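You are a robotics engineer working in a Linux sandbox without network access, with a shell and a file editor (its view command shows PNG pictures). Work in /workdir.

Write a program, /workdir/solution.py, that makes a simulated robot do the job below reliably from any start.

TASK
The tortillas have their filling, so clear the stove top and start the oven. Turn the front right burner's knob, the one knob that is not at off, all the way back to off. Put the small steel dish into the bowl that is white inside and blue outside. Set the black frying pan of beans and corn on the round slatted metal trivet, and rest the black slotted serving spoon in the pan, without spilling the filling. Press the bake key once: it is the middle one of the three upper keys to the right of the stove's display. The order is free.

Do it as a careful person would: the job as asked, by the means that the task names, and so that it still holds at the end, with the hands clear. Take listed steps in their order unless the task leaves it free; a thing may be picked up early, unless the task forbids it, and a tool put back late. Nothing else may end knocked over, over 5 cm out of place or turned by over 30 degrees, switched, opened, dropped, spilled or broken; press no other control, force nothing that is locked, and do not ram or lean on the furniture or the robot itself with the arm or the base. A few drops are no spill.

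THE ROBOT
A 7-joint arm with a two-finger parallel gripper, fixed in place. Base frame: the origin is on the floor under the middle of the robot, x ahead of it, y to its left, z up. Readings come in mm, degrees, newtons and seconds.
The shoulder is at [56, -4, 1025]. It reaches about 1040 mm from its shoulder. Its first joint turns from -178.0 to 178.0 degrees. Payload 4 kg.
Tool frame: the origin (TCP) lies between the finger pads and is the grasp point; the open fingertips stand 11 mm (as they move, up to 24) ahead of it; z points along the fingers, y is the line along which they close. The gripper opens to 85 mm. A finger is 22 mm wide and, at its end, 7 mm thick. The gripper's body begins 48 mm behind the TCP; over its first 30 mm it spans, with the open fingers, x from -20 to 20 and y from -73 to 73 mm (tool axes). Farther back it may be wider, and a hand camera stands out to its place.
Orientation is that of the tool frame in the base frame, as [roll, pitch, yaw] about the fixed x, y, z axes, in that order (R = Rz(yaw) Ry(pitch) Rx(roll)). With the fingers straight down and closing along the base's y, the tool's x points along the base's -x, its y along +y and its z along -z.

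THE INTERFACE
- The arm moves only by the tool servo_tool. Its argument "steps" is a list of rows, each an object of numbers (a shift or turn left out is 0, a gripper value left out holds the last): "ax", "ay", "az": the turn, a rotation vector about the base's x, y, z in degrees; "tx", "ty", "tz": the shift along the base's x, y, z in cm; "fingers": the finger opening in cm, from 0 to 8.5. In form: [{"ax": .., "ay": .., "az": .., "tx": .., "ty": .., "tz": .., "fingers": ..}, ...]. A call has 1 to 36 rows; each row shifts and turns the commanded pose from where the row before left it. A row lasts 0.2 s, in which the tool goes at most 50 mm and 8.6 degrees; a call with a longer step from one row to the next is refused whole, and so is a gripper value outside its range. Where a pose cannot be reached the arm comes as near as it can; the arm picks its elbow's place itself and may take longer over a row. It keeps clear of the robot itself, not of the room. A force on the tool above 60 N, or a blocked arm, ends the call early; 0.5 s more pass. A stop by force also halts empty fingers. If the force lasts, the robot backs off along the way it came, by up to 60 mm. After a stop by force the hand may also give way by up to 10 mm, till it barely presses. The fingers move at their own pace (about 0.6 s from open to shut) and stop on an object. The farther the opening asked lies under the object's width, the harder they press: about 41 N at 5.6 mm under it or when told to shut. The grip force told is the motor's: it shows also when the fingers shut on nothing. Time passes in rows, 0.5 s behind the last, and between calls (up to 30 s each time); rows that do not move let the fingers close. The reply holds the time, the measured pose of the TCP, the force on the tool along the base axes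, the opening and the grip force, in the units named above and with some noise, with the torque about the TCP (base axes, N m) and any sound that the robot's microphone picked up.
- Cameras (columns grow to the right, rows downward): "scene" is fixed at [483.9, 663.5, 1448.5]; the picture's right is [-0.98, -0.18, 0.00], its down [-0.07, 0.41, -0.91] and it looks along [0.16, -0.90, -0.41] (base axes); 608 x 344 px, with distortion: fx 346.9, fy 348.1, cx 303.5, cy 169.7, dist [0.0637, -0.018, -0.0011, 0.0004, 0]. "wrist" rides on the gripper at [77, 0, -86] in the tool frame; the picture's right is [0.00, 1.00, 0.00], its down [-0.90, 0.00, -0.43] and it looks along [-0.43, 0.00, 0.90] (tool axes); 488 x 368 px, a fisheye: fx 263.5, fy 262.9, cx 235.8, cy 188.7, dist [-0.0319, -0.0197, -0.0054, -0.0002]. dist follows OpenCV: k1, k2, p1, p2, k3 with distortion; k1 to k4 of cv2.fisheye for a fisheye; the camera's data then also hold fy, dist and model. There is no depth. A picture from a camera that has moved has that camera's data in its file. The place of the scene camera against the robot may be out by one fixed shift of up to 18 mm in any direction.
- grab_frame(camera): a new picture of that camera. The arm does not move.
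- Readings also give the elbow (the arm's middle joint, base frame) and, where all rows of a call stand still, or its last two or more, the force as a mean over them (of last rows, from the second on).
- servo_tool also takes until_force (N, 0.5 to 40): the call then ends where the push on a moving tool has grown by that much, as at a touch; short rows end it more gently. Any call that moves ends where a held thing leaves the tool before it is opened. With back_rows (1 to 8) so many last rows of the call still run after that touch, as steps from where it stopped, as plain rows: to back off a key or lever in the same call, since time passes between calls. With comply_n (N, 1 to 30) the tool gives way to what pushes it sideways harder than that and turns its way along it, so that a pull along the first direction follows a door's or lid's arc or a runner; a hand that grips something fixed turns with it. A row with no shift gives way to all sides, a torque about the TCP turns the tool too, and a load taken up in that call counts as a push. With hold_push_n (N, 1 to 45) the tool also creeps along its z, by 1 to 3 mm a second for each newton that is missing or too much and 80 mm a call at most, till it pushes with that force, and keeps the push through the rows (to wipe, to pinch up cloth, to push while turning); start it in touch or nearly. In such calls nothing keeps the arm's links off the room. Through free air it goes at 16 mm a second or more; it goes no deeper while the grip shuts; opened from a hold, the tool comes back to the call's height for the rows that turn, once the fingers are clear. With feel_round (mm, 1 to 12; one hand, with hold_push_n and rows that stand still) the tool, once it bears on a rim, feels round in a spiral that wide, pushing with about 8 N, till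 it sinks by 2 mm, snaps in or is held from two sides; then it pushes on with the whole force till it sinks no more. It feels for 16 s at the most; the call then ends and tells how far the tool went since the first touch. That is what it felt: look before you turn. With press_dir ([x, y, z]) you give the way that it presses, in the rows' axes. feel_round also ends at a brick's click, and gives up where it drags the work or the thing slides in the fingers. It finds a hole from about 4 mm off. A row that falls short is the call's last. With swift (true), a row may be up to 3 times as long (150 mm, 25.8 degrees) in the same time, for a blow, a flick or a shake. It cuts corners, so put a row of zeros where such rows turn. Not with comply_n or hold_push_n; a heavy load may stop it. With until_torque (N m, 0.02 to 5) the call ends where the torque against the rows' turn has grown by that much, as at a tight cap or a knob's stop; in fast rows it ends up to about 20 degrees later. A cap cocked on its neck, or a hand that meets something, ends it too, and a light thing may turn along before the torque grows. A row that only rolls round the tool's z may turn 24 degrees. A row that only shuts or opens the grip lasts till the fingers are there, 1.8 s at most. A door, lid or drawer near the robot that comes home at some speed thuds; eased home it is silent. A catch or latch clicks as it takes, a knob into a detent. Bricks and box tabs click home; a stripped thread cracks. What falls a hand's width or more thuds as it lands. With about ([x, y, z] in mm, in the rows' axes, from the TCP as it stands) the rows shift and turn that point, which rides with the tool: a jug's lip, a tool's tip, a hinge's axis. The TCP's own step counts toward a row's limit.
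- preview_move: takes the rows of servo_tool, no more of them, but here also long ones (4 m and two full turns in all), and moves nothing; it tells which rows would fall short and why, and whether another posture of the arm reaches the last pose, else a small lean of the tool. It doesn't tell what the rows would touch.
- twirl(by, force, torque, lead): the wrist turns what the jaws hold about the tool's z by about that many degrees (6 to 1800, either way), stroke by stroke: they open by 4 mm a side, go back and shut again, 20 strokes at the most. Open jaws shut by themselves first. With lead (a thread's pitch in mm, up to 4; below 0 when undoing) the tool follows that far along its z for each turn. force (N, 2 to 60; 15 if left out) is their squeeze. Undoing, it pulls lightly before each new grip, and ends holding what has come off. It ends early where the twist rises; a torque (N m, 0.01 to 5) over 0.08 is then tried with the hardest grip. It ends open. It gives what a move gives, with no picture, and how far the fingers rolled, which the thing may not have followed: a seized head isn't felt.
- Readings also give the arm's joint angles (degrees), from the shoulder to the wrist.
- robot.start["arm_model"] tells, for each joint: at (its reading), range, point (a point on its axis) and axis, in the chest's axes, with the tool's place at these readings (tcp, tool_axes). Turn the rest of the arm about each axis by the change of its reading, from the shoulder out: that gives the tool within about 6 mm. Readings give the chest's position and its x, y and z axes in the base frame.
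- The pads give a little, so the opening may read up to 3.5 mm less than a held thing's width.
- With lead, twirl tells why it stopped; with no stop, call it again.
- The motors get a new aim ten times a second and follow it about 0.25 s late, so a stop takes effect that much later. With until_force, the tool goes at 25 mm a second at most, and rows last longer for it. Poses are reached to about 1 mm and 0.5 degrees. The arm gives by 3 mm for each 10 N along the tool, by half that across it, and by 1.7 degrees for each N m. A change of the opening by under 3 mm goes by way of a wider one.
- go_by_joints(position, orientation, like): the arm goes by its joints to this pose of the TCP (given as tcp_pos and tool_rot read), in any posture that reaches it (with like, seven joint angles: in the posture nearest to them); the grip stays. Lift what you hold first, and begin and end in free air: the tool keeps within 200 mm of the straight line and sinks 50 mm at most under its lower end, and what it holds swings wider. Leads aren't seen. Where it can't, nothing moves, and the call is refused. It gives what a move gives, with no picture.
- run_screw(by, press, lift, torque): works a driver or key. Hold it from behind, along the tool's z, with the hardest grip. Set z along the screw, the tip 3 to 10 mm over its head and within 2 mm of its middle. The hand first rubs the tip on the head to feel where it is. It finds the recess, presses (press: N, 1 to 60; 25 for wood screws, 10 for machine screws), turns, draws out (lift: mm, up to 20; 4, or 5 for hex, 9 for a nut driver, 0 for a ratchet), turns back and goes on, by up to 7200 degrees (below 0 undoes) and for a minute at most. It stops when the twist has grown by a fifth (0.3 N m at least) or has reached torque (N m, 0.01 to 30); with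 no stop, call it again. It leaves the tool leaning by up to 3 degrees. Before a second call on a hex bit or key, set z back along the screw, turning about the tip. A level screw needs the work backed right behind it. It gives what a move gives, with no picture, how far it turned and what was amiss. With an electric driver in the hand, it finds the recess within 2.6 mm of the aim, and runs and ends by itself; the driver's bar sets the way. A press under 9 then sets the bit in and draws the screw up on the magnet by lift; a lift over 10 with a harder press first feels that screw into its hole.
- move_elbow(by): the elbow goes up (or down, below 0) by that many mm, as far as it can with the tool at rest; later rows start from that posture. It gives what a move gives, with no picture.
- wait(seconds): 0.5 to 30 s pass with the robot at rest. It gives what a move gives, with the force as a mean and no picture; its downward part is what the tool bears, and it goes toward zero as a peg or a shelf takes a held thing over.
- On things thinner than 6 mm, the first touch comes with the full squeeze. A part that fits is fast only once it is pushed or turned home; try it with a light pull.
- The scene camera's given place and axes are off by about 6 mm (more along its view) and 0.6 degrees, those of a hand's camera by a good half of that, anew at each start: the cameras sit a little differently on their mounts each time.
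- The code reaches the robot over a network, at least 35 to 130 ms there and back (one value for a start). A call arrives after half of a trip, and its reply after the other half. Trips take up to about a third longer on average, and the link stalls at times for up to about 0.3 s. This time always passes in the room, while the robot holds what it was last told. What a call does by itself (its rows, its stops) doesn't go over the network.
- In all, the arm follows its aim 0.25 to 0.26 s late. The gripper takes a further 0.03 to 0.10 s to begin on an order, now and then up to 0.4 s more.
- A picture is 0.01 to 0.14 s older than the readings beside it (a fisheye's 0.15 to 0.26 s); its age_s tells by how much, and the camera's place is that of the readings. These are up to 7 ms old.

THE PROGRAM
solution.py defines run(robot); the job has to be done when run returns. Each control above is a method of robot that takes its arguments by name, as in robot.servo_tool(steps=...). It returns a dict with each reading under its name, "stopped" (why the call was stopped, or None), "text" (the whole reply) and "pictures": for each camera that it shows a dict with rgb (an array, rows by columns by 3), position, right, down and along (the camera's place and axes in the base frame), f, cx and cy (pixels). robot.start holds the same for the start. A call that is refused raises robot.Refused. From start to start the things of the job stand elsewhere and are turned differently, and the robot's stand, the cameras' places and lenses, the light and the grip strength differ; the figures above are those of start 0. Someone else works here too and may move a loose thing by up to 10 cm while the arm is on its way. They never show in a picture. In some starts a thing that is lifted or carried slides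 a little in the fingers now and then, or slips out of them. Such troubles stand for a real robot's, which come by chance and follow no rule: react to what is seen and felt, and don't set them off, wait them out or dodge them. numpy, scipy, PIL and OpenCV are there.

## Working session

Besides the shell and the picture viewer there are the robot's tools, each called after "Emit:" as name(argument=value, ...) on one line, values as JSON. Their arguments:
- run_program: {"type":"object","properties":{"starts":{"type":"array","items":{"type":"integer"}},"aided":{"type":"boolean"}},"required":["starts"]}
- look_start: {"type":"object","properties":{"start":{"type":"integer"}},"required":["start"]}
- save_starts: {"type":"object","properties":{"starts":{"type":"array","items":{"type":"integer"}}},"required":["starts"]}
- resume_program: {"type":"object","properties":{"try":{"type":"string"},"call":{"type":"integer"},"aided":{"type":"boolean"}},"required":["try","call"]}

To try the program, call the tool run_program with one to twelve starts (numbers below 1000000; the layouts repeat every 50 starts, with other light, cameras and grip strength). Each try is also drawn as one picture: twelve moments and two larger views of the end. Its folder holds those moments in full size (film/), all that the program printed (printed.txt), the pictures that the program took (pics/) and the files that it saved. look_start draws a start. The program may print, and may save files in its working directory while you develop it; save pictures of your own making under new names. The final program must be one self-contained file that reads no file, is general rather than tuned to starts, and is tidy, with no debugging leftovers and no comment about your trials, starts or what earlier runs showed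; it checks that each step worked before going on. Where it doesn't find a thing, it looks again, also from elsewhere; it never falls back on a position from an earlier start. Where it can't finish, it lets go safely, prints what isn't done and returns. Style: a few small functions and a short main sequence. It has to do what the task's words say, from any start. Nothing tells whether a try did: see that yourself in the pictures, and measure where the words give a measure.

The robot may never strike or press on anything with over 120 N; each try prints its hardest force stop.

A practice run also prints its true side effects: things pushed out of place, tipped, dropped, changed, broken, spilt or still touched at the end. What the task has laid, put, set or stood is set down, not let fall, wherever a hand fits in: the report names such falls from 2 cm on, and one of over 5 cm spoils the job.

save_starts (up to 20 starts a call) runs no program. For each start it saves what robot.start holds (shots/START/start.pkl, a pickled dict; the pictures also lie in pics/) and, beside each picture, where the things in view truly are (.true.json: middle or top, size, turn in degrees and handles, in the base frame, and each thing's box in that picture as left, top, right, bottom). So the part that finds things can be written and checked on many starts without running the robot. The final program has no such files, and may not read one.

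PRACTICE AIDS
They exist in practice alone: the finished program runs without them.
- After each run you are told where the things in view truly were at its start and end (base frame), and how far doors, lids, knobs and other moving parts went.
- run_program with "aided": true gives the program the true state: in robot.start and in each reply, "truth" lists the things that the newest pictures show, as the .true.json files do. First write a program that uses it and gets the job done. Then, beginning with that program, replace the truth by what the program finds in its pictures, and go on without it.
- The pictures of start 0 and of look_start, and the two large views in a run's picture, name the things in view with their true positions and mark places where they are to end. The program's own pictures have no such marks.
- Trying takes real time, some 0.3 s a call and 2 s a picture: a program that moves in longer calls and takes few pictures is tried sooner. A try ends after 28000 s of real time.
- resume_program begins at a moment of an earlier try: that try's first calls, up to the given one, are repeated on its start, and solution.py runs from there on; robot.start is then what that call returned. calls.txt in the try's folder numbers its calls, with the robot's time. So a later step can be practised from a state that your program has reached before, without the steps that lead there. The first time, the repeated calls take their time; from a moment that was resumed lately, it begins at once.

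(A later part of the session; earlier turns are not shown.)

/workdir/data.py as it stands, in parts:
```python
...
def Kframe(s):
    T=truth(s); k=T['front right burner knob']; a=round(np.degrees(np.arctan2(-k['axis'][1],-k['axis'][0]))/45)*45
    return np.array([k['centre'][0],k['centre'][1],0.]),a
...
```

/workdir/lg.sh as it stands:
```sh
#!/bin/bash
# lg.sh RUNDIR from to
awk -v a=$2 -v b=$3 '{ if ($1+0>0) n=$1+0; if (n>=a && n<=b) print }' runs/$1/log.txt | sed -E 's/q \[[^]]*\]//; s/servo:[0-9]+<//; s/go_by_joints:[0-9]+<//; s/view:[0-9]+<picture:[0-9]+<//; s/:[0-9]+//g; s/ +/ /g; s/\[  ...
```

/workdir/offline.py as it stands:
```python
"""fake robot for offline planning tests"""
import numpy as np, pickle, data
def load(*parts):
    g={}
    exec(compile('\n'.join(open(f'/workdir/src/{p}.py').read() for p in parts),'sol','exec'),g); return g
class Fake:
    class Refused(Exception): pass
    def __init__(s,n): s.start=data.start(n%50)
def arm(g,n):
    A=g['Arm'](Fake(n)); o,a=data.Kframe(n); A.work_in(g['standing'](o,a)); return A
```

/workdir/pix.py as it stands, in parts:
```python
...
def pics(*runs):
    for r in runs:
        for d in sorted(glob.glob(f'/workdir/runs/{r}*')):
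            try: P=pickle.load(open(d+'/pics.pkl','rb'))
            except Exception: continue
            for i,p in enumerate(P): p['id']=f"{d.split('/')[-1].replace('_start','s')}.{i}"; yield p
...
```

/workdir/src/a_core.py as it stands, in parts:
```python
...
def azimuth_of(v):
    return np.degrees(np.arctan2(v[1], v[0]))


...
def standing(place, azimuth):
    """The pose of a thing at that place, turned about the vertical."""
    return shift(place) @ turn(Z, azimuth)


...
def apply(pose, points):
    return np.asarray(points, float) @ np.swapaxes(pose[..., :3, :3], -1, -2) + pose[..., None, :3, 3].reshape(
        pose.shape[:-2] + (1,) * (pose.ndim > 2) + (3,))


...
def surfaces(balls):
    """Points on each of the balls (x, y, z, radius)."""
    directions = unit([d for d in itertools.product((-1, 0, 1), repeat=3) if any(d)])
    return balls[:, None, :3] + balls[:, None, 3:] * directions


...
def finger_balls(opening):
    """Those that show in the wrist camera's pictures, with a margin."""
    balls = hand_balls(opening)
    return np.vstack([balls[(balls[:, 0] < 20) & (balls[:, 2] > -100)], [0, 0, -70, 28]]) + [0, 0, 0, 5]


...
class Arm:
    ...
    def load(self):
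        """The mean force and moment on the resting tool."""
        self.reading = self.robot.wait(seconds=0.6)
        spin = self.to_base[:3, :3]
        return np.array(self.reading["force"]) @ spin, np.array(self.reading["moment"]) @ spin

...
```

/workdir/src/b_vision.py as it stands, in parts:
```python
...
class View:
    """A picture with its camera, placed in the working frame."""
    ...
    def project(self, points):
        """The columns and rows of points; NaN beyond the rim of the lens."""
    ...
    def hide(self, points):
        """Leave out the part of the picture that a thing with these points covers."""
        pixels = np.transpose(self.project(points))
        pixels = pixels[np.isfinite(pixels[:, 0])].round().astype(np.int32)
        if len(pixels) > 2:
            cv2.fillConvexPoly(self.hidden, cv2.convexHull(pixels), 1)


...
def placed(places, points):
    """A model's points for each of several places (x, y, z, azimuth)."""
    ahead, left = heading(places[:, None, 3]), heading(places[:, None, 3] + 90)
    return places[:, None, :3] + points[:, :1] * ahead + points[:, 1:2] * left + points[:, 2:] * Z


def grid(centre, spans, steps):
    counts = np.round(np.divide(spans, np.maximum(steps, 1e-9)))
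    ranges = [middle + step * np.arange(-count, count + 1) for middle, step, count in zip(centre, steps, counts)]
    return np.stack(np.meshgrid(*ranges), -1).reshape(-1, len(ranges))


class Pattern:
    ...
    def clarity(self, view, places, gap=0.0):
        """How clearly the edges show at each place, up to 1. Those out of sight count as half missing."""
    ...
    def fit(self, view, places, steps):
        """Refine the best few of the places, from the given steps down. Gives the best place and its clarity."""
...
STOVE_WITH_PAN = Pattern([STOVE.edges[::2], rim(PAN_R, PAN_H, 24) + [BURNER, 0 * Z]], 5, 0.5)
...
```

Emit:
run_program(starts=[3005,1019,3016,3018,3020,3022,3024,3025,3027,3028,3030,3031], aided=true)

```text
start 3005: the program ran to its end; ended at 431 s after 232 calls; force stops 0; side effects: none; picture: runs/052_start3005/film.png
truly, at the start (base frame, mm): front right burner knob middle [321.0, -205.0, 838.0], turned to 90.0 degrees (shut 0.0, open 180.0); small steel dish middle [760.0, 51.0, 924.0], turned -150.0 degrees; leftover bowl top [329.0, -761.0, 923.0], turned -146.0 degrees; frying pan middle [501.0, -250.0, 999.0], turned -90.0 degrees; trivet middle [369.0, -451.0, 924.0], turned -130.0 degrees; black slotted spoon middle [580.0, -615.0, 930.0], turned -90.0 degrees; front tortilla middle [489.0, 248.0, 951.0]; baking sheet middle [582.0, 256.0, 959.0], turned -90.0 degrees
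truly, at the end (base frame, mm): front right burner knob middle [321.0, -205.0, 838.0], turned to 0.0 degrees (shut 0.0, open 180.0); small steel dish middle [333.0, -764.0, 935.0], turned 104.0 degrees; leftover bowl top [329.0, -762.0, 923.0], turned -146.0 degrees; frying pan middle [333.0, -533.0, 986.0], turned -114.0 degrees; black slotted spoon middle [348.0, -364.0, 980.0], turned -76.0 degrees; front right burner cap middle [495.0, -147.0, 930.0], turned -90.0 degrees; open bag of shredded cheese middle [686.0, -562.0, 1010.0], turned -92.0 degrees
truly, parts that move: front right burner knob turns from 0 (shut) to 180 (open) degrees: 90 at the start, -0 to 90 on the way, 0 at the end; back right burner knob turns from 0 (shut) to 180 (open) degrees: 0 at the start, 0 to 0 on the way, 0 at the end; back left burner knob turns from 0 (shut) to 180 (open) degrees: 0 at the start, 0 to 0 on the way, 0 at the end; bake key slides from 0 (shut) to 2 (open) mm: -0 at the start, -0 to 1.5 on the way, -0 at the end; top drawer slides from 0 (shut) to 475 (open) mm: 0 at the start, 0 to 0 on the way, 0 at the end; browning dial turns from 0 (shut) to 240 (open) degrees: 100 at the start, 100 to 100 on the way, 100 at the end; toaster lever slides from 0 (shut) to 58 (open) mm: -0 at the start, -0 to -0 on the way, -0 at the end; blender power key slides from 0 (shut) to 2 (open) mm: -0 at the start, -0 to -0 on the way, -0 at the end
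All done.

start 1019: the program ran to its end; ended at 429 s after 233 calls; force stops 0; side effects: none; picture: runs/052_start1019/film.png
truly, at the start (base frame, mm): front right burner knob middle [321.0, -155.0, 838.0], turned to 90.0 degrees (shut 0.0, open 180.0); small steel dish middle [831.0, 105.0, 924.0], turned -109.0 degrees; leftover bowl top [418.0, -821.0, 923.0], turned 51.0 degrees; frying pan middle [501.0, -200.0, 999.0], turned -90.0 degrees; trivet middle [372.0, -515.0, 924.0], turned -78.0 degrees; black slotted spoon middle [580.0, -565.0, 930.0], turned -90.0 degrees; bake key middle [910.0, 35.0, 1144.0], slid to -0.0 (shut 0.0, open 2.0); front tortilla middle [489.0, 298.0, 951.0]
truly, at the end (base frame, mm): front right burner knob middle [321.0, -155.0, 838.0], turned to 0.0 degrees (shut 0.0, open 180.0); small steel dish middle [421.0, -825.0, 935.0], turned 132.0 degrees; leftover bowl top [418.0, -821.0, 923.0], turned 51.0 degrees; frying pan middle [336.0, -595.0, 986.0], turned -114.0 degrees; black slotted spoon middle [351.0, -427.0, 980.0], turned -75.0 degrees; bake key middle [910.0, 35.0, 1144.0], slid to -0.0 (shut 0.0, open 2.0); open bag of shredded cheese middle [686.0, -512.0, 1010.0], turned -92.0 degrees
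truly, parts that move: front right burner knob turns from 0 (shut) to 180 (open) degrees: 90 at the start, -0 to 90 on the way, 0 at the end; bake key slides from 0 (shut) to 2 (open) mm: -0 at the start, -0 to 1.5 on the way, -0 at the end; back right burner knob turns from 0 (shut) to 180 (open) degrees: 0 at the start, 0 to 0 on the way, 0 at the end; top drawer slides from 0 (shut) to 475 (open) mm: 0 at the start, 0 to 0 on the way, 0 at the end; browning dial turns from 0 (shut) to 240 (open) degrees: 100 at the start, 100 to 100 on the way, 100 at the end; toaster lever slides from 0 (shut) to 58 (open) mm: -0 at the start, -0 to -0 on the way, -0 at the end; narrow cupboard drawer slides from 0 (shut) to 475 (open) mm: 0 at the start, 0 to 0 on the way, 0 at the end; blender power key slides from 0 (shut) to 2 (open) mm: -0 at the start, -0 to -0 on the way, -0 at the end
All done.

start 3016: the program ran to its end; ended at 502 s after 264 calls; force stops 0; side effects: none; picture: runs/052_start3016/film.png
truly, at the start (base frame, mm): front right burner knob middle [266.0, 259.0, 838.0], turned to 90.0 degrees (shut 0.0, open 180.0); small steel dish middle [401.0, 754.0, 924.0], turned -37.0 degrees; frying pan middle [425.0, 355.0, 999.0], turned -45.0 degrees; trivet middle [515.0, 1.0, 924.0], turned -160.0 degrees; black slotted spoon middle [739.0, 152.0, 930.0], turned -45.0 degrees; open bag of shredded cheese middle [776.0, 264.0, 1010.0], turned -47.0 degrees; top drawer middle [628.0, 76.0, 778.0], slid to 0.0 (shut 0.0, open 475.0)
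truly, at the end (base frame, mm): front right burner knob middle [266.0, 259.0, 838.0], turned to -0.0 degrees (shut 0.0, open 180.0); small steel dish middle [944.0, -116.0, 936.0], turned -140.0 degrees; leftover bowl top [936.0, -119.0, 923.0], turned -104.0 degrees; frying pan middle [561.0, -75.0, 986.0], turned -59.0 degrees; black slotted spoon middle [435.0, 37.0, 980.0], turned -19.0 degrees
truly, parts that move: front right burner knob turns from 0 (shut) to 180 (open) degrees: 90 at the start, 0 to 90 on the way, -0 at the end; top drawer slides from 0 (shut) to 475 (open) mm: 0 at the start, 0 to 0 on the way, 0 at the end; bake key slides from 0 (shut) to 2 (open) mm: -0 at the start, -0 to 1.5 on the way, -0 at the end; back right burner knob turns from 0 (shut) to 180 (open) degrees: 0 at the start, 0 to 0 on the way, 0 at the end; browning dial turns from 0 (shut) to 240 (open) degrees: 100 at the start, 100 to 100 on the way, 100 at the end; toaster lever slides from 0 (shut) to 58 (open) mm: -0 at the start, -0 to -0 on the way, -0 at the end; blender power key slides from 0 (shut) to 2 (open) mm: -0 at the start, -0 to -0 on the way, -0 at the end; blender pulse key slides from 0 (shut) to 2 (open) mm: -0 at the start, -0 to -0 on the way, -0 at the end
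All done.

start 3018: the program ran to its end; ended at 420 s after 230 calls; force stops 0; side effects: none; picture: runs/052_start3018/film.png
truly, at the start (base frame, mm): front right burner knob middle [271.0, -205.0, 838.0], turned to 90.0 degrees (shut 0.0, open 180.0); small steel dish middle [702.0, 50.0, 924.0], turned 70.0 degrees; leftover bowl top [366.0, -843.0, 923.0], turned 124.0 degrees; frying pan middle [451.0, -250.0, 999.0], turned -90.0 degrees; trivet middle [292.0, -505.0, 924.0], turned -146.0 degrees; black slotted spoon middle [530.0, -615.0, 930.0], turned -90.0 degrees; right grate middle [564.0, -147.0, 927.0], turned -90.0 degrees; front tortilla middle [439.0, 248.0, 951.0]; back right burner knob middle [271.0, -126.0, 838.0], turned to 0.0 degrees (shut 0.0, open 180.0); baking sheet middle [532.0, 256.0, 959.0], turned -90.0 degrees; left grate middle [564.0, 247.0, 927.0], turned -90.0 degrees; back left burner knob middle [271.0, 226.0, 838.0], turned to 0.0 degrees (shut 0.0, open 180.0); back right burner cap middle [682.0, -147.0, 930.0], turned -90.0 degrees; back tortilla middle [634.0, 242.0, 952.0]; front left burner knob middle [271.0, 305.0, 838.0], turned to 0.0 degrees (shut 0.0, open 180.0)
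truly, at the end (base frame, mm): front right burner knob middle [271.0, -205.0, 838.0], turned to 0.0 degrees (shut 0.0, open 180.0); small steel dish middle [369.0, -848.0, 935.0], turned -56.0 degrees; leftover bowl top [366.0, -844.0, 923.0], turned 123.0 degrees; frying pan middle [257.0, -586.0, 986.0], turned -115.0 degrees; black slotted spoon middle [277.0, -415.0, 980.0], turned -75.0 degrees; open bag of shredded cheese middle [636.0, -562.0, 1010.0], turned -92.0 degrees
truly, parts that move: front right burner knob turns from 0 (shut) to 180 (open) degrees: 90 at the start, 0 to 90 on the way, 0 at the end; back right burner knob turns from 0 (shut) to 180 (open) degrees: 0 at the start, 0 to 0 on the way, 0 at the end; back left burner knob turns from 0 (shut) to 180 (open) degrees: 0 at the start, 0 to 0 on the way, 0 at the end; front left burner knob turns from 0 (shut) to 180 (open) degrees: 0 at the start, 0 to 0 on the way, 0 at the end; bake key slides from 0 (shut) to 2 (open) mm: -0 at the start, -0 to 1.5 on the way, -0 at the end; top drawer slides from 0 (shut) to 475 (open) mm: 0 at the start, 0 to 0 on the way, 0 at the end; browning dial turns from 0 (shut) to 240 (open) degrees: 100 at the start, 100 to 100 on the way, 100 at the end; toaster lever slides from 0 (shut) to 58 (open) mm: -0 at the start, -0 to -0 on the way, -0 at the end
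All done.

start 3020: the program ran to its end; ended at 437 s after 234 calls; force stops 0; side effects: none; picture: runs/052_start3020/film.png
truly, at the start (base frame, mm): front right burner knob middle [321.0, -155.0, 838.0], turned to 90.0 degrees (shut 0.0, open 180.0); small steel dish middle [709.0, 94.0, 924.0], turned -89.0 degrees; leftover bowl top [394.0, -812.0, 923.0], turned -159.0 degrees; frying pan middle [501.0, -200.0, 999.0], turned -90.0 degrees; trivet middle [372.0, -444.0, 924.0], turned -124.0 degrees; black slotted spoon middle [580.0, -565.0, 930.0], turned -90.0 degrees; bake key middle [910.0, 35.0, 1144.0], slid to -0.0 (shut 0.0, open 2.0); right grate middle [614.0, -97.0, 927.0], turned -90.0 degrees; back right burner knob middle [321.0, -76.0, 838.0], turned to 0.0 degrees (shut 0.0, open 180.0)
truly, at the end (base frame, mm): front right burner knob middle [321.0, -155.0, 838.0], turned to -0.0 degrees (shut 0.0, open 180.0); small steel dish middle [391.0, -817.0, 935.0], turned -119.0 degrees; leftover bowl top [394.0, -812.0, 923.0], turned -159.0 degrees; frying pan middle [338.0, -525.0, 986.0], turned -114.0 degrees; black slotted spoon middle [355.0, -358.0, 980.0], turned -75.0 degrees; bake key middle [910.0, 35.0, 1144.0], slid to -0.0 (shut 0.0, open 2.0); open bag of shredded cheese middle [686.0, -512.0, 1010.0], turned -92.0 degrees
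truly, parts that move: front right burner knob turns from 0 (shut) to 180 (open) degrees: 90 at the start, 0 to 90 on the way, -0 at the end; bake key slides from 0 (shut) to 2 (open) mm: -0 at the start, -0 to 1.5 on the way, -0 at the end; back right burner knob turns from 0 (shut) to 180 (open) degrees: 0 at the start, 0 to 0 on the way, 0 at the end; top drawer slides from 0 (shut) to 475 (open) mm: 0 at the start, 0 to 0 on the way, 0 at the end; browning dial turns from 0 (shut) to 240 (open) degrees: 100 at the start, 100 to 100 on the way, 100 at the end; toaster lever slides from 0 (shut) to 58 (open) mm: -0 at the start, -0 to -0 on the way, -0 at the end; blender power key slides from 0 (shut) to 2 (open) mm: -0 at the start, -0 to -0 on the way, -0 at the end; blender pulse key slides from 0 (shut) to 2 (open) mm: -0 at the start, -0 to -0 on the way, -0 at the end
All done.

start 3022: the program ran to its end; ended at 483 s after 256 calls; force stops 0; side effects: none; picture: runs/052_start3022/film.png
truly, at the start (base frame, mm): front right burner knob middle [371.0, 95.0, 838.0], turned to 90.0 degrees (shut 0.0, open 180.0); small steel dish middle [829.0, 364.0, 924.0], turned -88.0 degrees; frying pan middle [551.0, 50.0, 999.0], turned -90.0 degrees; trivet middle [452.0, -284.0, 924.0], turned 157.0 degrees; black slotted spoon middle [630.0, -315.0, 930.0], turned -90.0 degrees; bake key middle [960.0, 285.0, 1144.0], slid to -0.0 (shut 0.0, open 2.0)
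truly, at the end (base frame, mm): front right burner knob middle [371.0, 95.0, 838.0], turned to -0.0 degrees (shut 0.0, open 180.0); small steel dish middle [541.0, -656.0, 935.0], turned 153.0 degrees; leftover bowl top [540.0, -654.0, 923.0], turned 63.0 degrees; frying pan middle [430.0, -371.0, 986.0], turned -105.0 degrees; black slotted spoon middle [422.0, -201.0, 980.0], turned -65.0 degrees; bake key middle [960.0, 285.0, 1144.0], slid to -0.0 (shut 0.0, open 2.0); open bag of shredded cheese middle [736.0, -262.0, 1010.0], turned -92.0 degrees
truly, parts that move: front right burner knob turns from 0 (shut) to 180 (open) degrees: 90 at the start, -0 to 90 on the way, -0 at the end; bake key slides from 0 (shut) to 2 (open) mm: -0 at the start, -0 to 1.5 on the way, -0 at the end; back right burner knob turns from 0 (shut) to 180 (open) degrees: 0 at the start, 0 to 0 on the way, 0 at the end; top drawer slides from 0 (shut) to 475 (open) mm: 0 at the start, 0 to 0 on the way, 0 at the end; browning dial turns from 0 (shut) to 240 (open) degrees: 100 at the start, 100 to 100 on the way, 100 at the end; toaster lever slides from 0 (shut) to 58 (open) mm: -0 at the start, -0 to -0 on the way, -0 at the end; narrow cupboard drawer slides from 0 (shut) to 475 (open) mm: 0 at the start, 0 to 0 on the way, 0 at the end; blender power key slides from 0 (shut) to 2 (open) mm: -0 at the start, -0 to -0 on the way, -0 at the end
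All done.

start 3024: the program ran to its end; ended at 439 s after 244 calls; force stops 0; side effects: none; picture: runs/052_start3024/film.png
truly, at the start (base frame, mm): front right burner knob middle [336.0, 188.0, 838.0], turned to 90.0 degrees (shut 0.0, open 180.0); small steel dish middle [455.0, 663.0, 924.0], turned -95.0 degrees; frying pan middle [495.0, 284.0, 999.0], turned -45.0 degrees; trivet middle [642.0, -66.0, 924.0], turned -57.0 degrees; black slotted spoon middle [810.0, 82.0, 930.0], turned -45.0 degrees; bake key middle [618.0, 740.0, 1144.0], slid to -0.0 (shut 0.0, open 2.0)
truly, at the end (base frame, mm): front right burner knob middle [336.0, 188.0, 838.0], turned to -0.0 degrees (shut 0.0, open 180.0); small steel dish middle [903.0, -359.0, 935.0], turned -140.0 degrees; leftover bowl top [902.0, -357.0, 923.0], turned -19.0 degrees; frying pan middle [680.0, -145.0, 986.0], turned -64.0 degrees; black slotted spoon middle [563.0, -23.0, 980.0], turned -25.0 degrees; bake key middle [618.0, 740.0, 1144.0], slid to -0.0 (shut 0.0, open 2.0); open bag of shredded cheese middle [847.0, 194.0, 1010.0], turned -47.0 degrees
truly, parts that move: front right burner knob turns from 0 (shut) to 180 (open) degrees: 90 at the start, 0 to 90 on the way, -0 at the end; bake key slides from 0 (shut) to 2 (open) mm: -0 at the start, -0 to 1.5 on the way, -0 at the end; back right burner knob turns from 0 (shut) to 180 (open) degrees: 0 at the start, 0 to 0 on the way, 0 at the end; top drawer slides from 0 (shut) to 475 (open) mm: 0 at the start, 0 to 0 on the way, 0 at the end; browning dial turns from 0 (shut) to 240 (open) degrees: 100 at the start, 100 to 100 on the way, 100 at the end; toaster lever slides from 0 (shut) to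 58 (open) mm: -0 at the start, -0 to -0 on the way, -0 at the end; blender power key slides from 0 (shut) to 2 (open) mm: -0 at the start, -0 to -0 on the way, -0 at the end; blender pulse key slides from 0 (shut) to 2 (open) mm: -0 at the start, -0 to -0 on the way, -0 at the end
All done.

start 3025: the program ran to its end; ended at 500 s after 263 calls; force stops 0; side effects: none; picture: runs/052_start3025/film.png
truly, at the start (base frame, mm): front right burner knob middle [421.0, 45.0, 838.0], turned to 90.0 degrees (shut 0.0, open 180.0); small steel dish middle [806.0, 297.0, 924.0], turned -122.0 degrees; frying pan middle [601.0, 0.0, 999.0], turned -90.0 degrees; trivet middle [406.0, -169.0, 924.0], turned 14.0 degrees; black slotted spoon middle [650.0, -564.0, 930.0], turned -106.0 degrees; bake key middle [1010.0, 235.0, 1144.0], slid to -0.0 (shut 0.0, open 2.0)
truly, at the end (base frame, mm): front right burner knob middle [421.0, 45.0, 838.0], turned to 0.5 degrees (shut 0.0, open 180.0); small steel dish middle [422.0, -767.0, 936.0], turned -143.0 degrees; leftover bowl top [422.0, -758.0, 923.0], turned -72.0 degrees; frying pan middle [408.0, -257.0, 986.0], turned -89.0 degrees; black slotted spoon middle [351.0, -97.0, 980.0], turned -52.0 degrees; bake key middle [1010.0, 235.0, 1144.0], slid to -0.0 (shut 0.0, open 2.0)
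truly, parts that move: front right burner knob turns from 0 (shut) to 180 (open) degrees: 90 at the start, -0 to 90 on the way, 0.5 at the end; bake key slides from 0 (shut) to 2 (open) mm: -0 at the start, -0 to 1.5 on the way, -0 at the end; back right burner knob turns from 0 (shut) to 180 (open) degrees: 0 at the start, 0 to 0 on the way, 0 at the end; top drawer slides from 0 (shut) to 475 (open) mm: 0 at the start, 0 to 0 on the way, 0 at the end; browning dial turns from 0 (shut) to 240 (open) degrees: 100 at the start, 100 to 100 on the way, 100 at the end; toaster lever slides from 0 (shut) to 58 (open) mm: -0 at the start, -0 to -0 on the way, -0 at the end; blender power key slides from 0 (shut) to 2 (open) mm: -0 at the start, -0 to -0 on the way, -0 at the end; blender pulse key slides from 0 (shut) to 2 (open) mm: -0 at the start, -0 to -0 on the way, -0 at the end
All done.

start 3027: the program ran to its end; ended at 506 s after 259 calls; force stops 0; side effects: none; picture: runs/052_start3027/film.png
truly, at the start (base frame, mm): front right burner knob middle [321.0, -155.0, 838.0], turned to 90.0 degrees (shut 0.0, open 180.0); small steel dish middle [741.0, 101.0, 924.0], turned 54.0 degrees; frying pan middle [501.0, -200.0, 999.0], turned -90.0 degrees; trivet middle [305.0, -460.0, 924.0], turned -27.0 degrees; black slotted spoon middle [580.0, -565.0, 930.0], turned -90.0 degrees; back right burner knob middle [321.0, -76.0, 838.0], turned to 0.0 degrees (shut 0.0, open 180.0); front tortilla middle [489.0, 298.0, 951.0]; right grate middle [614.0, -97.0, 927.0], turned -90.0 degrees; back left burner knob middle [321.0, 276.0, 838.0], turned to 0.0 degrees (shut 0.0, open 180.0); baking sheet middle [582.0, 306.0, 959.0],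 turned -90.0 degrees; left grate middle [614.0, 297.0, 927.0], turned -90.0 degrees; back right burner cap middle [732.0, -97.0, 930.0], turned -90.0 degrees; front left burner knob middle [321.0, 355.0, 838.0], turned to 0.0 degrees (shut 0.0, open 180.0); back tortilla middle [684.0, 292.0, 952.0]
truly, at the end (base frame, mm): front right burner knob middle [321.0, -155.0, 838.0], turned to -0.0 degrees (shut 0.0, open 180.0); small steel dish middle [426.0, -774.0, 935.0], turned -75.0 degrees; leftover bowl top [422.0, -773.0, 923.0], turned -33.0 degrees; frying pan middle [274.0, -544.0, 986.0], turned -109.0 degrees; black slotted spoon middle [278.0, -376.0, 983.0], turned -72.0 degrees
truly, parts that move: front right burner knob turns from 0 (shut) to 180 (open) degrees: 90 at the start, 0 to 90 on the way, -0 at the end; back right burner knob turns from 0 (shut) to 180 (open) degrees: 0 at the start, 0 to 0 on the way, 0 at the end; back left burner knob turns from 0 (shut) to 180 (open) degrees: 0 at the start, 0 to 0 on the way, 0 at the end; front left burner knob turns from 0 (shut) to 180 (open) degrees: 0 at the start, 0 to 0 on the way, 0 at the end; bake key slides from 0 (shut) to 2 (open) mm: -0 at the start, -0 to 1.5 on the way, -0 at the end; top drawer slides from 0 (shut) to 475 (open) mm: 0 at the start, 0 to 0 on the way, 0 at the end; browning dial turns from 0 (shut) to 240 (open) degrees: 100 at the start, 100 to 100 on the way, 100 at the end; toaster lever slides from 0 (shut) to 58 (open) mm: -0 at the start, -0 to -0 on the way, -0 at the end
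spoon_into_pan: the fingers are empty
spoon_into_pan: a move was stopped: the held thing left the tool; the commanded pose is now the measured one
All done.

start 3028: the program ran to its end; ended at 443 s after 235 calls; force stops 0; side effects: none; picture: runs/052_start3028/film.png
truly, at the start (base frame, mm): front right burner knob middle [371.0, -105.0, 838.0], turned to 90.0 degrees (shut 0.0, open 180.0); small steel dish middle [755.0, 163.0, 924.0], turned 179.0 degrees; leftover bowl top [398.0, -855.0, 923.0], turned -106.0 degrees; frying pan middle [551.0, -150.0, 999.0], turned -90.0 degrees; trivet middle [376.0, -451.0, 924.0], turned 111.0 degrees; black slotted spoon middle [630.0, -515.0, 930.0], turned -90.0 degrees; bake key middle [960.0, 85.0, 1144.0], slid to -0.0 (shut 0.0, open 2.0); back right burner knob middle [371.0, -26.0, 838.0], turned to 0.0 degrees (shut 0.0, open 180.0)
truly, at the end (base frame, mm): front right burner knob middle [371.0, -105.0, 838.0], turned to -0.0 degrees (shut 0.0, open 180.0); small steel dish middle [395.0, -860.0, 935.0], turned 131.0 degrees; leftover bowl top [396.0, -854.0, 923.0], turned -106.0 degrees; frying pan middle [356.0, -538.0, 986.0], turned -105.0 degrees; black slotted spoon middle [346.0, -368.0, 980.0], turned -65.0 degrees; bake key middle [960.0, 85.0, 1144.0], slid to -0.0 (shut 0.0, open 2.0)
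truly, parts that move: front right burner knob turns from 0 (shut) to 180 (open) degrees: 90 at the start, -0 to 90 on the way, -0 at the end; bake key slides from 0 (shut) to 2 (open) mm: -0 at the start, -0 to 1.5 on the way, -0 at the end; back right burner knob turns from 0 (shut) to 180 (open) degrees: 0 at the start, 0 to 0 on the way, 0 at the end; top drawer slides from 0 (shut) to 475 (open) mm: 0 at the start, 0 to 0 on the way, 0 at the end; browning dial turns from 0 (shut) to 240 (open) degrees: 100 at the start, 100 to 100 on the way, 100 at the end; toaster lever slides from 0 (shut) to 58 (open) mm: -0 at the start, -0 to -0 on the way, -0 at the end; narrow cupboard drawer slides from 0 (shut) to 475 (open) mm: 0 at the start, 0 to 0 on the way, 0 at the end; blender power key slides from 0 (shut) to 2 (open) mm: -0 at the start, -0 to -0 on the way, -0 at the end
All done.

start 3030: the program ran to its end; ended at 327 s after 170 calls; force stops 0; side effects: wooden block tipped; wooden block was pushed out of place; picture: runs/052_start3030/film.png
truly, at the start (base frame, mm): front right burner knob middle [321.0, 145.0, 838.0], turned to 90.0 degrees (shut 0.0, open 180.0); small steel dish middle [699.0, 400.0, 924.0], turned -11.0 degrees; leftover bowl top [350.0, -701.0, 923.0], turned -148.0 degrees; frying pan middle [501.0, 100.0, 999.0], turned -90.0 degrees; trivet middle [341.0, -145.0, 924.0], turned -38.0 degrees; black slotted spoon middle [580.0, -265.0, 930.0], turned -90.0 degrees; bake key middle [910.0, 335.0, 1144.0], slid to -0.0 (shut 0.0, open 2.0)
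truly, at the end (base frame, mm): front right burner knob middle [321.0, 145.0, 838.0], turned to 90.0 degrees (shut 0.0, open 180.0); small steel dish middle [699.0, 400.0, 924.0], turned -11.0 degrees; frying pan middle [501.0, 100.0, 999.0], turned -90.0 degrees; trivet middle [341.0, -145.0, 924.0], turned -38.0 degrees; black slotted spoon middle [580.0, -265.0, 930.0], turned -90.0 degrees; bake key middle [910.0, 335.0, 1144.0], slid to -0.0 (shut 0.0, open 2.0); back right burner knob middle [321.0, 224.0, 838.0], turned to 0.0 degrees (shut 0.0, open 180.0); right grate middle [615.0, 203.0, 927.0], turned -90.0 degrees
truly, parts that move: front right burner knob turns from 0 (shut) to 180 (open) degrees: 90 at the start, 90 to 90 on the way, 90 at the end; bake key slides from 0 (shut) to 2 (open) mm: -0 at the start, -0 to -0 on the way, -0 at the end; back right burner knob turns from 0 (shut) to 180 (open) degrees: 0 at the start, 0 to 0 on the way, 0 at the end; key lock key slides from 0 (shut) to 2 (open) mm: -0 at the start, -0 to -0 on the way, -0 at the end; broil key slides from 0 (shut) to 2 (open) mm: -0 at the start, -0 to -0 on the way, -0 at the end; off key slides from 0 (shut) to 2 (open) mm: -0 at the start, -0 to -0 on the way, -0 at the end; toaster lever slides from 0 (shut) to 58 (open) mm: -0 at the start, -0 to -0 on the way, -0 at the end; browning dial turns from 0 (shut) to 240 (open) degrees: 100 at the start, 100 to 100 on the way, 100 at the end
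survey_kitchen: a move was stopped: the held thing left the tool; the commanded pose is now the measured one
survey_kitchen: the edges of the stove are not to be seen
survey_kitchen: the edges of the stove are not to be seen
survey_kitchen: the edges of the stove are not to be seen
survey_kitchen: the edges of the stove are not to be seen
survey_kitchen: the edges of the stove are not to be seen
survey_kitchen: the edges of the stove are not to be seen
survey_kitchen: the edges of the stove are not to be seen
Not done: turn_knob_off, dish_into_bowl, spoon_into_pan, pan_onto_trivet, press_bake_key

start 3031: the program ran to its end; ended at 422 s after 229 calls; force stops 0; side effects: none; picture: runs/052_start3031/film.png
truly, at the start (base frame, mm): front right burner knob middle [336.0, 188.0, 838.0], turned to 90.0 degrees (shut 0.0, open 180.0); small steel dish middle [523.0, 710.0, 924.0], turned -45.0 degrees; frying pan middle [495.0, 284.0, 999.0], turned -45.0 degrees; trivet middle [629.0, -28.0, 924.0], turned 159.0 degrees; black slotted spoon middle [810.0, 82.0, 930.0], turned -45.0 degrees; bake key middle [618.0, 740.0, 1144.0], slid to -0.0 (shut 0.0, open 2.0)
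truly, at the end (base frame, mm): front right burner knob middle [336.0, 188.0, 838.0], turned to -0.0 degrees (shut 0.0, open 180.0); small steel dish middle [951.0, -223.0, 935.0], turned -133.0 degrees; leftover bowl top [946.0, -226.0, 923.0], turned 16.0 degrees; frying pan middle [659.0, -111.0, 986.0], turned -70.0 degrees; black slotted spoon middle [557.0, 22.0, 980.0], turned -30.0 degrees; bake key middle [618.0, 740.0, 1144.0], slid to -0.0 (shut 0.0, open 2.0); open bag of shredded cheese middle [847.0, 194.0, 1010.0], turned -47.0 degrees
truly, parts that move: front right burner knob turns from 0 (shut) to 180 (open) degrees: 90 at the start, -0 to 90 on the way, -0 at the end; bake key slides from 0 (shut) to 2 (open) mm: -0 at the start, -0 to 1.5 on the way, -0 at the end; back right burner knob turns from 0 (shut) to 180 (open) degrees: 0 at the start, 0 to 0 on the way, 0 at the end; top drawer slides from 0 (shut) to 475 (open) mm: 0 at the start, 0 to 0 on the way, 0 at the end; browning dial turns from 0 (shut) to 240 (open) degrees: 100 at the start, 100 to 100 on the way, 100 at the end; toaster lever slides from 0 (shut) to 58 (open) mm: -0 at the start, -0 to -0 on the way, -0 at the end; blender power key slides from 0 (shut) to 2 (open) mm: -0 at the start, -0 to -0 on the way, -0 at the end; blender pulse key slides from 0 (shut) to 2 (open) mm: -0 at the start, -0 to -0 on the way, -0 at the end
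All done.
```

View /workdir/runs/052_start3030/film.png

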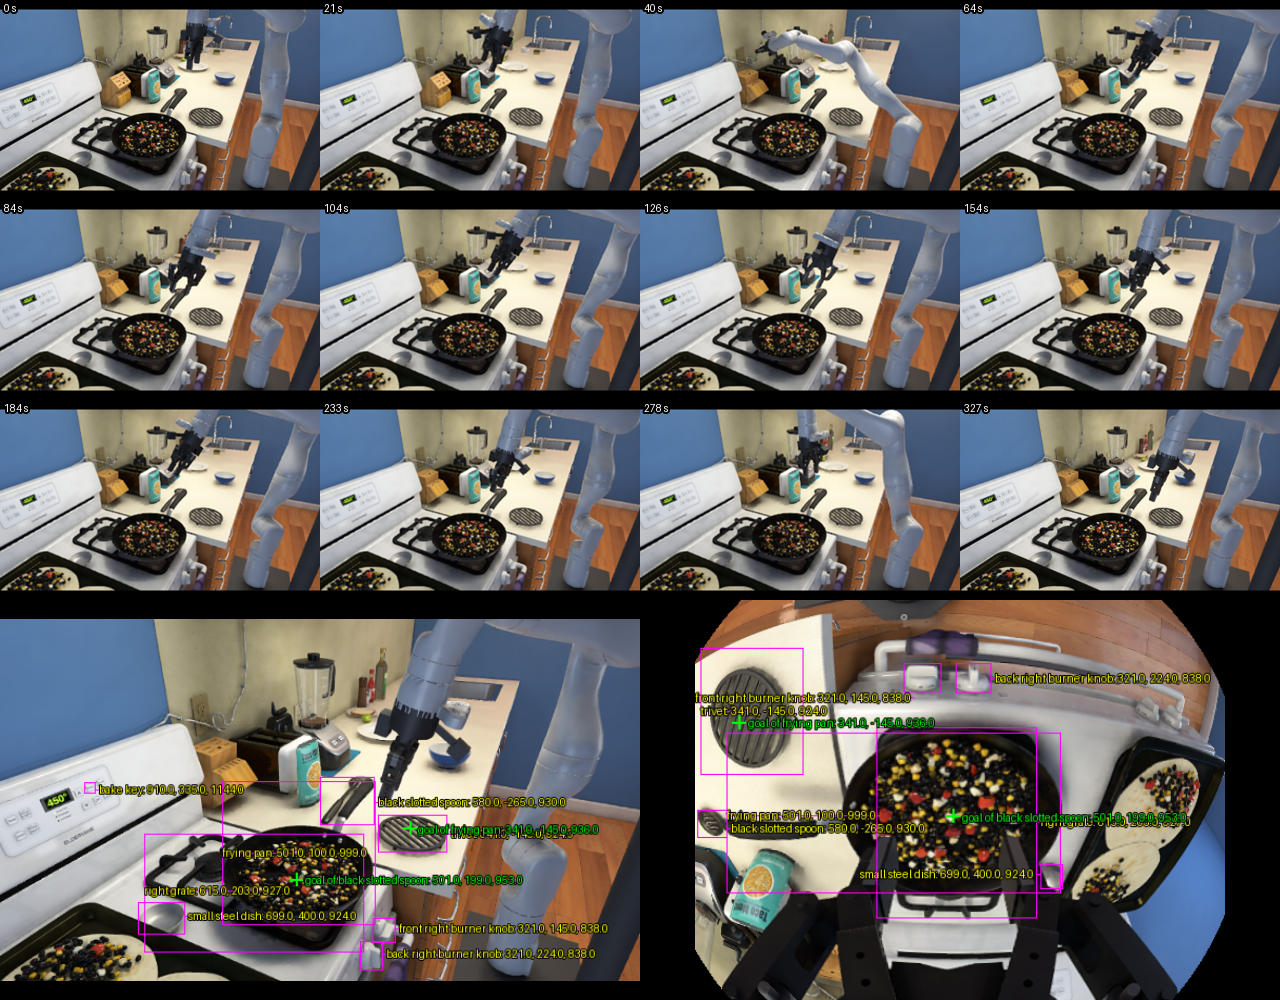

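```bash
cd /workdir; ./lg.sh 052_start3030 0 45 170; python3 rep.py 052 -s | cut -c1-260
```

```text
1 go_by t2 [402.3 74.9 1272.3] e F [-0.3 0.9 0.7] w 85.2 0.1 travel<begin<find_stove
2 go_by t4 [401. 46. 1293.2] e F [0.2 0. 0.5] w 85.2 0.1 travel<begin<find_stove
3 go_by t6 [328.9 -5.6 1324.6] e F [-0.4 0.5 -0.5] w 85.2 0.0 travel<begin<find_stove
4 PIC 0 wrist find_stove
#S spot_stove pic 0 0.44 ok 431.2 11.9 0.0 54.1 err 110.2 -133.1 54.1
5 go_by t13 [-28. 74.1 1323.8] e F [1. -0.4 -0.4] w 85.2 0.2 travel<begin<face<find<calibrate_camera
6 go_by t16 [17.4 69.1 1315.1] e F [-0.4 -0.9 0. ] w 85.2 0.1 travel<begin<face<find<calibrate_camera
7 go_by t18 [62. 59.3 1300.1] e F [-0.8 -0.1 -0.9] w 85.2 0.1 travel<begin<face<find<calibrate_camera
8 go_by t21 [102.1 43.5 1279.1] e F [-0.3 0.5 -0.4] w 85.2 0.1 travel<begin<face<find<calibrate_camera
9 go_by t23 [131.5 27.4 1260.1] e F [-0.2 0.8 -0.9] w 85.2 0.0 travel<begin<face<find<calibrate_camera
10 PIC 1 wrist sighting<find<calibrate_camera
#S spot_pan pic 1 0.64 ok 192.4 53.5 946.0 -149.7 err 0.8 0.8 -0.1
11 go_by t25 [150.9 77.1 1250.7] e F [-0.1 -0.3 -0.6] w 85.2 0.1 travel<begin<face<find<calibrate_camera
12 PIC 2 wrist sighting<find<calibrate_camera
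#S spot_pan pic 2 0.82 ok 192.8 55.6 946.0 -149.3 err 1.2 2.9 0.3
13 servo t27 [150.7 77.1 1251. ] e F [-0.3 -0.2 0.2] w 49.8 0.1 grip<calibrate_camera
14 go_by t30 [103.7 -210.8 1089.3] e F [0.7 0.1 0. ] w 49.8 0.1 travel<begin<face<calibrate_camera
15 PIC 3 wrist view<calibrate_camera
#S measure_fingers pic 3 [0.3 -0.6 2.8 0.8]
16 go_by t34 [108.3 -357.9 1047.6] e F [0.7 0.2 -0.2] w 49.8 0.0 travel<begin<face<calibrate_camera
17 PIC 4 wrist view<calibrate_camera
#S measure_fingers pic 4 [-0.1 -0.8 3.8 0.8]
## MOVED slotted wooden block [187.6 -424.3 1008. ] [218.3 -470.1 1019. ] -90.0 -90.0 38 call 18
18 go_by t38 [113.1 -494.1 1128.4] e F [0. 0.5 -0.4] w 50.3 0.1 travel<begin<face<calibrate_camera
19 go_by t40 [86.4 -581.6 1191.6] e F [0.1 0.7 -0.4] w 50.0 0.0 travel<begin<face<calibrate_camera
## MOVED toaster [14.5 -512.6 994. ] [13.4 -506. 994. ] -91.0 -88.0 0 call 20
20 go_by t41 [84.4 -538.1 1093.9] e F [4.6 -16.6 33.7] w 50.8 1.2 travel<begin<face<calibrate_camera
21 PIC 5 wrist view<calibrate_camera
#S measure_fingers pic 5 [9.8 11. 13.7 0.3]
## MOVED toaster [13.4 -506. 994. ] [14.6 -529.8 994. ] -88.0 -92.0 0 call 22
## MOVED toaster lever [-8.1 -488.3 1012. ] [-6.1 -511.5 1012. ] None None None call 22
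22 go_by t44 [77. -568.8 1092.5] e F [2.7 12.3 20.9] w 52.0 8.1 travel<begin<face<calibrate_camera
23 PIC 6 wrist view<calibrate_camera
#S measure_fingers pic 6 [-1.9 12.1 -11.2 0.2]
24 go_by t46 [89.4 -547.6 1093. ] e F [1.8 0.6 -0.4] w 53.2 0.7 the held thing left the tool; the commanded pose is now the measured o travel<begin<face<survey_kitchen
## TROUBLE a move was stopped: the held thing left the tool;  call 24 travel<begin<face<survey_kitchen
25 go_by t50 [167.6 -244.4 1239.9] e F [0.7 -0.4 0.3] w 50.0 0.1 travel<begin<face<survey_kitchen
26 go_by t52 [57.7 70.5 1292.5] e F [1. 0.3 0.3] w 50.0 0.1 travel<begin<face<survey_kitchen
27 PIC 7 wrist survey_kitchen
#S measure_stove pic 7 0.17 NO -11.2 44.4 0.0 -4.1 err -54.4 -123.0 50.0
28 go_by t55 [69. -17.4 1292.3] e F [0.1 -0.5 0.5] w 50.0 0.0 travel<begin<face<survey_kitchen
29 PIC 8 wrist survey_kitchen
#S measure_stove pic 8 0.17 NO -1.6 36.2 0.0 -5.0 err -44.7 -131.1 49.1
30 go_by t58 [68.2 -27.2 1296.7] e F [0.2 0.6 -0.2] w 50.0 0.0 travel<begin<face<survey_kitchen
31 go_by t60 [46.4 151.9 1292.4] e F [0.4 -0.2 -0.7] w 50.0 0.0 travel<begin<face<survey_kitchen
32 PIC 9 wrist survey_kitchen
#S measure_stove pic 9 0.16 NO -12.8 -36.9 0.0 -2.2 err -56.0 -204.2 51.8
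33 go_by t64 [84.7 64.8 1259.8] e F [0.2 -0.2 1. ] w 50.0 0.1 travel<begin<face<survey_kitchen
34 go_by t66 [96.7 55. 1240.3] e F [-0. -0.5 -0.8] w 50.0 0.0 travel<begin<face<survey_kitchen
35 go_by t69 [104.4 62.3 1220.2] e F [-0.9 0.4 -0.4] w 50.0 0.1 travel<begin<face<survey_kitchen
36 go_by t71 [104.3 79.8 1209.1] e F [-0.2 1. 0.3] w 50.0 0.0 travel<begin<face<survey_kitchen
37 go_by t73 [94.8 105.3 1213.2] e F [0.6 -0. -0.3] w 50.0 0.1 travel<begin<face<survey_kitchen
38 PIC 10 wrist survey_kitchen
#S measure_stove pic 10 0.14 NO 17.5 -29.4 0.0 -6.9 err -25.7 -196.7 47.2
39 go_by t76 [111.1 11.7 1212.5] e F [0.4 -0.1 -0.3] w 50.0 0.0 travel<begin<face<survey_kitchen
40 PIC 11 wrist survey_kitchen
#S measure_stove pic 11 0.15 NO 8.4 -13.4 0.0 -5.9 err -34.7 -180.8 48.2
41 go_by t80 [76.3 192.9 1212.9] e F [-0.2 0.1 -0.5] w 50.0 0.2 travel<begin<face<survey_kitchen
42 PIC 12 wrist survey_kitchen
#S measure_stove pic 12 0.19 NO 8.4 27.8 0.0 -3.1 err -34.7 -139.6 51.0
## TROUBLE the edges of the stove are not to be seen call 42 survey_kitchen
43 go_by t84 [102.7 135.8 1210. ] e F [0.2 0.1 -0.4] w 50.0 0.0 travel<begin<face<survey_kitchen
44 go_by t86 [104.1 85.7 1227.2] e F [0.5 -0.1 -0.6] w 50.0 0.1 travel<begin<face<survey_kitchen
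45 go_by t89 [94. 50.3 1247.6] e F [-0. -0.6 -0.4] w 50.0 0.0 travel<begin<face<survey_kitchen
052s3005 MOVED small steel dish [  15.6 -562.1  940. ] [  14.6 -558.1  935. ] 100.0 104.0 0 call 106
052s3024 MOVED small steel dish [  16.7 -792.2  942. ] [  13.2 -788.7  935. ] -128.0 -140.0 0 call 121
052s3025 MOVED small steel dish [  -1.9 -813.1  941. ] [  -3.9 -810.1  936. ] -143.0 -143.0 3 call 116
052s3027 TROUBLE the fingers are empty call 142 check_grip:944<pick:932<pick_spoon:1108<spoon_into_pan:1128
052s3027 MOVED black slotted spoon [ 323.3 -403.2  935. ] [ 310.3 -409.2  930. ] -63.0 -72.0 161 call 143
052s3027 TROUBLE a move was stopped: the held thing left the tool; the commanded pose is now the measured one call 143 go_by_joints:390<travel:378<begin:395
052s3028 MOVED small steel dish [  28.5 -758.7  942. ] [  26.5 -754.7  935. ] 139.0 131.0 1 call 113
052s3030 MOVED slotted wooden block [ 187.6 -424.3 1008. ] [ 218.3 -470.1 1019. ] -90.0 -90.0 38 call 18
052s3030 MOVED toaster [  14.5 -512.6  994. ] [  13.4 -506.   994. ] -91.0 -88.0 0 call 20
052s3030 MOVED toaster [  13.4 -506.   994. ] [  14.6 -529.8  994. ] -88.0 -92.0 0 call 22
052s3030 MOVED toaster lever [  -8.1 -488.3 1012. ] [  -6.1 -511.5 1012. ] None None None call 22
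052s3030 TROUBLE a move was stopped: the held thing left the tool; the commanded pose is now the measured one call 24 go_by_joints:390<travel:378<begin:395<
052s3030 TROUBLE the edges of the stove are not to be seen call 42 survey_kitchen:886
052s3030 TROUBLE the edges of the stove are not to be seen call 63 survey_kitchen:886
052s3030 TROUBLE the edges of the stove are not to be seen call 84 survey_kitchen:886
052s3030 TROUBLE the edges of the stove are not to be seen call 105 survey_kitchen:886
052s3030 TROUBLE the edges of the stove are not to be seen call 126 survey_kitchen:886
052s3030 TROUBLE the edges of the stove are not to be seen call 148 survey_kitchen:886
052s3030 TROUBLE the edges of the stove are not to be seen call 170 survey_kitchen:886
052s3031 MOVED small steel dish [ 142.5 -729.2  943. ] [ 141.8 -722.8  935. ] -151.0 -133.0 1 call 107
spot_stove n 12 true scores [57. 59. 62.] rej 0 mean [-2.  -1.7 -0.4] sd [6.1 7.6 0.7] max [12.2 11.2  1.7] | false [('052s3030.0', 0.44)]
spot_pan n 127 true scores [38. 60. 76.] rej 0 mean [-0.2  1.1  0. ] sd [1.6 1.4 0.2] max [5.5 6.3 0.8] | false []
measure_stove n 53 true scores [60. 62. 69.] rej 0 mean [-0.8 -0.6  0.1] sd [2.5 1.2 0.2] max [6.5 2.6 0.6] | false [('052s3030.12', 0.19), ('052s3030.30', 0.19), ('052s3030.18', 0.18)]
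spot_bowl n 55 true scores [32.  45.2 57. ] rej 0 mean [ 0.3 -0.   0. ] sd [1.  1.1 0. ] max [2.2 4.  0. ] | false []
shows_dish 22 of 33
spot_dish n 35 true scores [43.  54.2 85. ] rej 1 mean [-1.   0.8  0. ] sd [1.  1.2 0. ] max [3.8 5.3 0. ] | false [('052s3022.20', 0.32), ('052s3022.19', 0.28)]
spot_spoon n 36 true scores [69.  75.  82.5] rej 0 mean [ 0.2  0.7 -0. ] sd [1.3 2.5 0.3] max [3.4 6.9 0.9] | false []
spot_shifted n 25 true scores [42.  46.8 64. ] rej 0 mean [-0.7  0.6  0. ] sd [1.3 2.  0.2] max [3.3 3.7 0.5] | false []
shows_spoon 22 of 22
spot_trivet n 25 true scores [58.  75.8 80. ] rej 0 mean [0.2 1.  0. ] sd [0.9 0.8 0. ] max [1.8 2.2 0. ] | false []
watch_trivet n 88 true scores [28. 32. 48.] rej 29 mean [-4.8  4.5  0. ] sd [15.1  8.9  0. ] max [26.5 25.   0. ] | false [('052s3016.42', 0.4), ('052s3024.39', 0.4), ('052s3016.44', 0.39)]
spot_key n 11 true scores [73. 76. 87.] rej 0 mean [-1.  -1.6  0. ] sd [0.8 1.1 0. ] max [2.2 3.1 0. ] | false []
knob -5 5 16 [ 0.3  0.5 -0.5  1. ]; knob 5 60 8 [ 0.   0.4 -0.6  0.7]; unseen ['052s1019', '052s3005', '052s3016', '052s3018', '052s3020', '052s3022', '052s3024', '052s3025', '052s3027', '052s3028', '052s3031']
```

```bash
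cd /workdir && cat data.py && cat > stovedata.py <<'EOF'
"""first pictures (find_stove) of all runs -> stovepics.pkl"""
import pickle,glob,re,numpy as np,data
out=[]
for f in sorted(glob.glob('runs/*/pics.pkl')):
    r=f.split('/')[1]
    if int(r[:3])<26: continue
    P=pickle.load(open(f,'rb'))
    for i,p in enumerate(P):
        for kind in ('find_stove','survey_kitchen'):
            if kind in p['where'] and i<9: out.append(dict(run=r,s=int(r.split('start')[1]),i=i,kind=kind,**{k:p[k] for k in('data','to_base','tcp','w','err','held','things','seen')}))
print(len(out),len({o['s'] for o in out}))
pickle.dump(out,open('stovepics.pkl','wb'))
EOF
timeout 500 python3 stovedata.py; grep -h "#S spot_stove" runs/0{2[6-9],3*,4*,5*}_*/log.txt | awk '{print $5}' | sort -n | uniq -c | tr '\n' ' '
```

```text
import json,pickle,numpy as np
from base import *
def truth(s):
    T={}
    for c in('scene','wrist'):
        for t in json.load(open(f'/workdir/shots/{s%50}/pics/000_{c}.true.json'))['things']: T[t['name']]=t
    return T
def Kframe(s):
    T=truth(s); k=T['front right burner knob']; a=round(np.degrees(np.arctan2(-k['axis'][1],-k['axis'][0]))/45)*45
    return np.array([k['centre'][0],k['centre'][1],0.]),a
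def start(s): return pickle.load(open(f'/workdir/shots/{s}/start.pkl','rb'))
def toK(s,p):
    o,a=Kframe(s); return (np.array(p,float)-o)@Rz(a)
279 113
      1 0.44       1 0.46       2 0.53       1 0.54       4 0.55       5 0.56       4 0.57       8 0.58       8 0.59       4 0.60       9 0.61       6 0.62      11 0.63       9 0.64      11 0.65      14 0.66       6 0.67       4 0.68       6 0.69       6 0.70       3 0.71       6 0.72       5 0.73       3 0.74       2 0.75 
```

```bash
cd /workdir && cat > stoveev.py <<'EOF'
import offline,pickle,sys,time,data,numpy as np
G=offline.load('a_core','b_vision','c_steps'); globals().update({k:v for k,v in G.items() if not k.startswith('__')})
np.set_printoptions(suppress=True,precision=2,linewidth=200)
D=pickle.load(open('stovepics.pkl','rb'))
def view(p):
    v=View(p['data'],np.linalg.inv(p['to_base'])); v.position+=p['tcp'][:3,:3]@p['err']
    for pts in surfaces(np.vstack([finger_balls(p['w']),p['held']])): v.hide(apply(p['tcp'],pts))
    return v
def true(p):
    o,a=data.Kframe(p['s']); T=np.linalg.inv(p['to_base'])@standing(o,a); return np.append(T[:3,3],azimuth_of(T[:3,0]))
EOF
cat > t.py <<'EOF'
from stoveev import *
ims=[]
for p in D:
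    if p['kind']=='find_stove' and p['run'] in('052_start3030','043_start1030','045_start1030','052_start3025'):
        v=view(p); t=true(p); im=cv2.resize(p['data']['rgb'][:,:,::-1].copy(),None,fx=1.6,fy=1.6)
        steps=[20,20,0,3]; pl=grid([400,0,0,0],[300,450,0,90],steps); sc=STOVE_WITH_PAN.clarity(v,pl,20)
        nearT=(np.abs(pl-t)<=[20,20,1,3]).all(1)
        print(p['run'],t,'fine at true',STOVE_WITH_PAN.fit(v,t[None],[4,4,0,1]),'coarse near true',sc[nearT].max(),'rank',(sc>sc[nearT].max()).sum(),'coarse best',sc.max(),pl[sc.argmax()])
        for place,col in((t,(0,255,0)),(pl[sc.argmax()],(0,0,255))):
            for x,y in zip(*v.project(placed(place[None],STOVE_WITH_PAN.edges[:,0])[0])):
                if np.isfinite(x): cv2.circle(im,(int(x*1.6),int(y*1.6)),3,col,-1)
        ims.append(im)
ims+= [ims[0]*0]*3
cv2.imwrite('v.png',np.vstack([np.hstack(ims[:2]),np.hstack(ims[2:4])]))
EOF
timeout 300 python3 t.py
```

```text
043_start1030 [321. 145.   0.   0.] fine at true (array([315.5 , 141.  ,   0.  ,  -0.12]), np.float64(0.4636673927307129)) coarse near true 0.5674647961632681 rank 5 coarse best 0.6381250155174126 [300. 140.   0.  -3.]
052_start3025 [421.  45.   0.   0.] fine at true (array([420.5 ,  38.  ,   0.  ,  -0.38]), np.float64(0.6101640065511068)) coarse near true 0.6662037390789003 rank 2 coarse best 0.7060753625767832 [420.  20.   0.   0.]
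052_start3030 [321. 145.   0.   0.] fine at true (array([316.5 , 138.  ,   0.  ,   0.12]), np.float64(0.4307273228963216)) coarse near true 0.5793081430288461 rank 3 coarse best 0.6945629282894298 [300. 120.   0.   0.]
```

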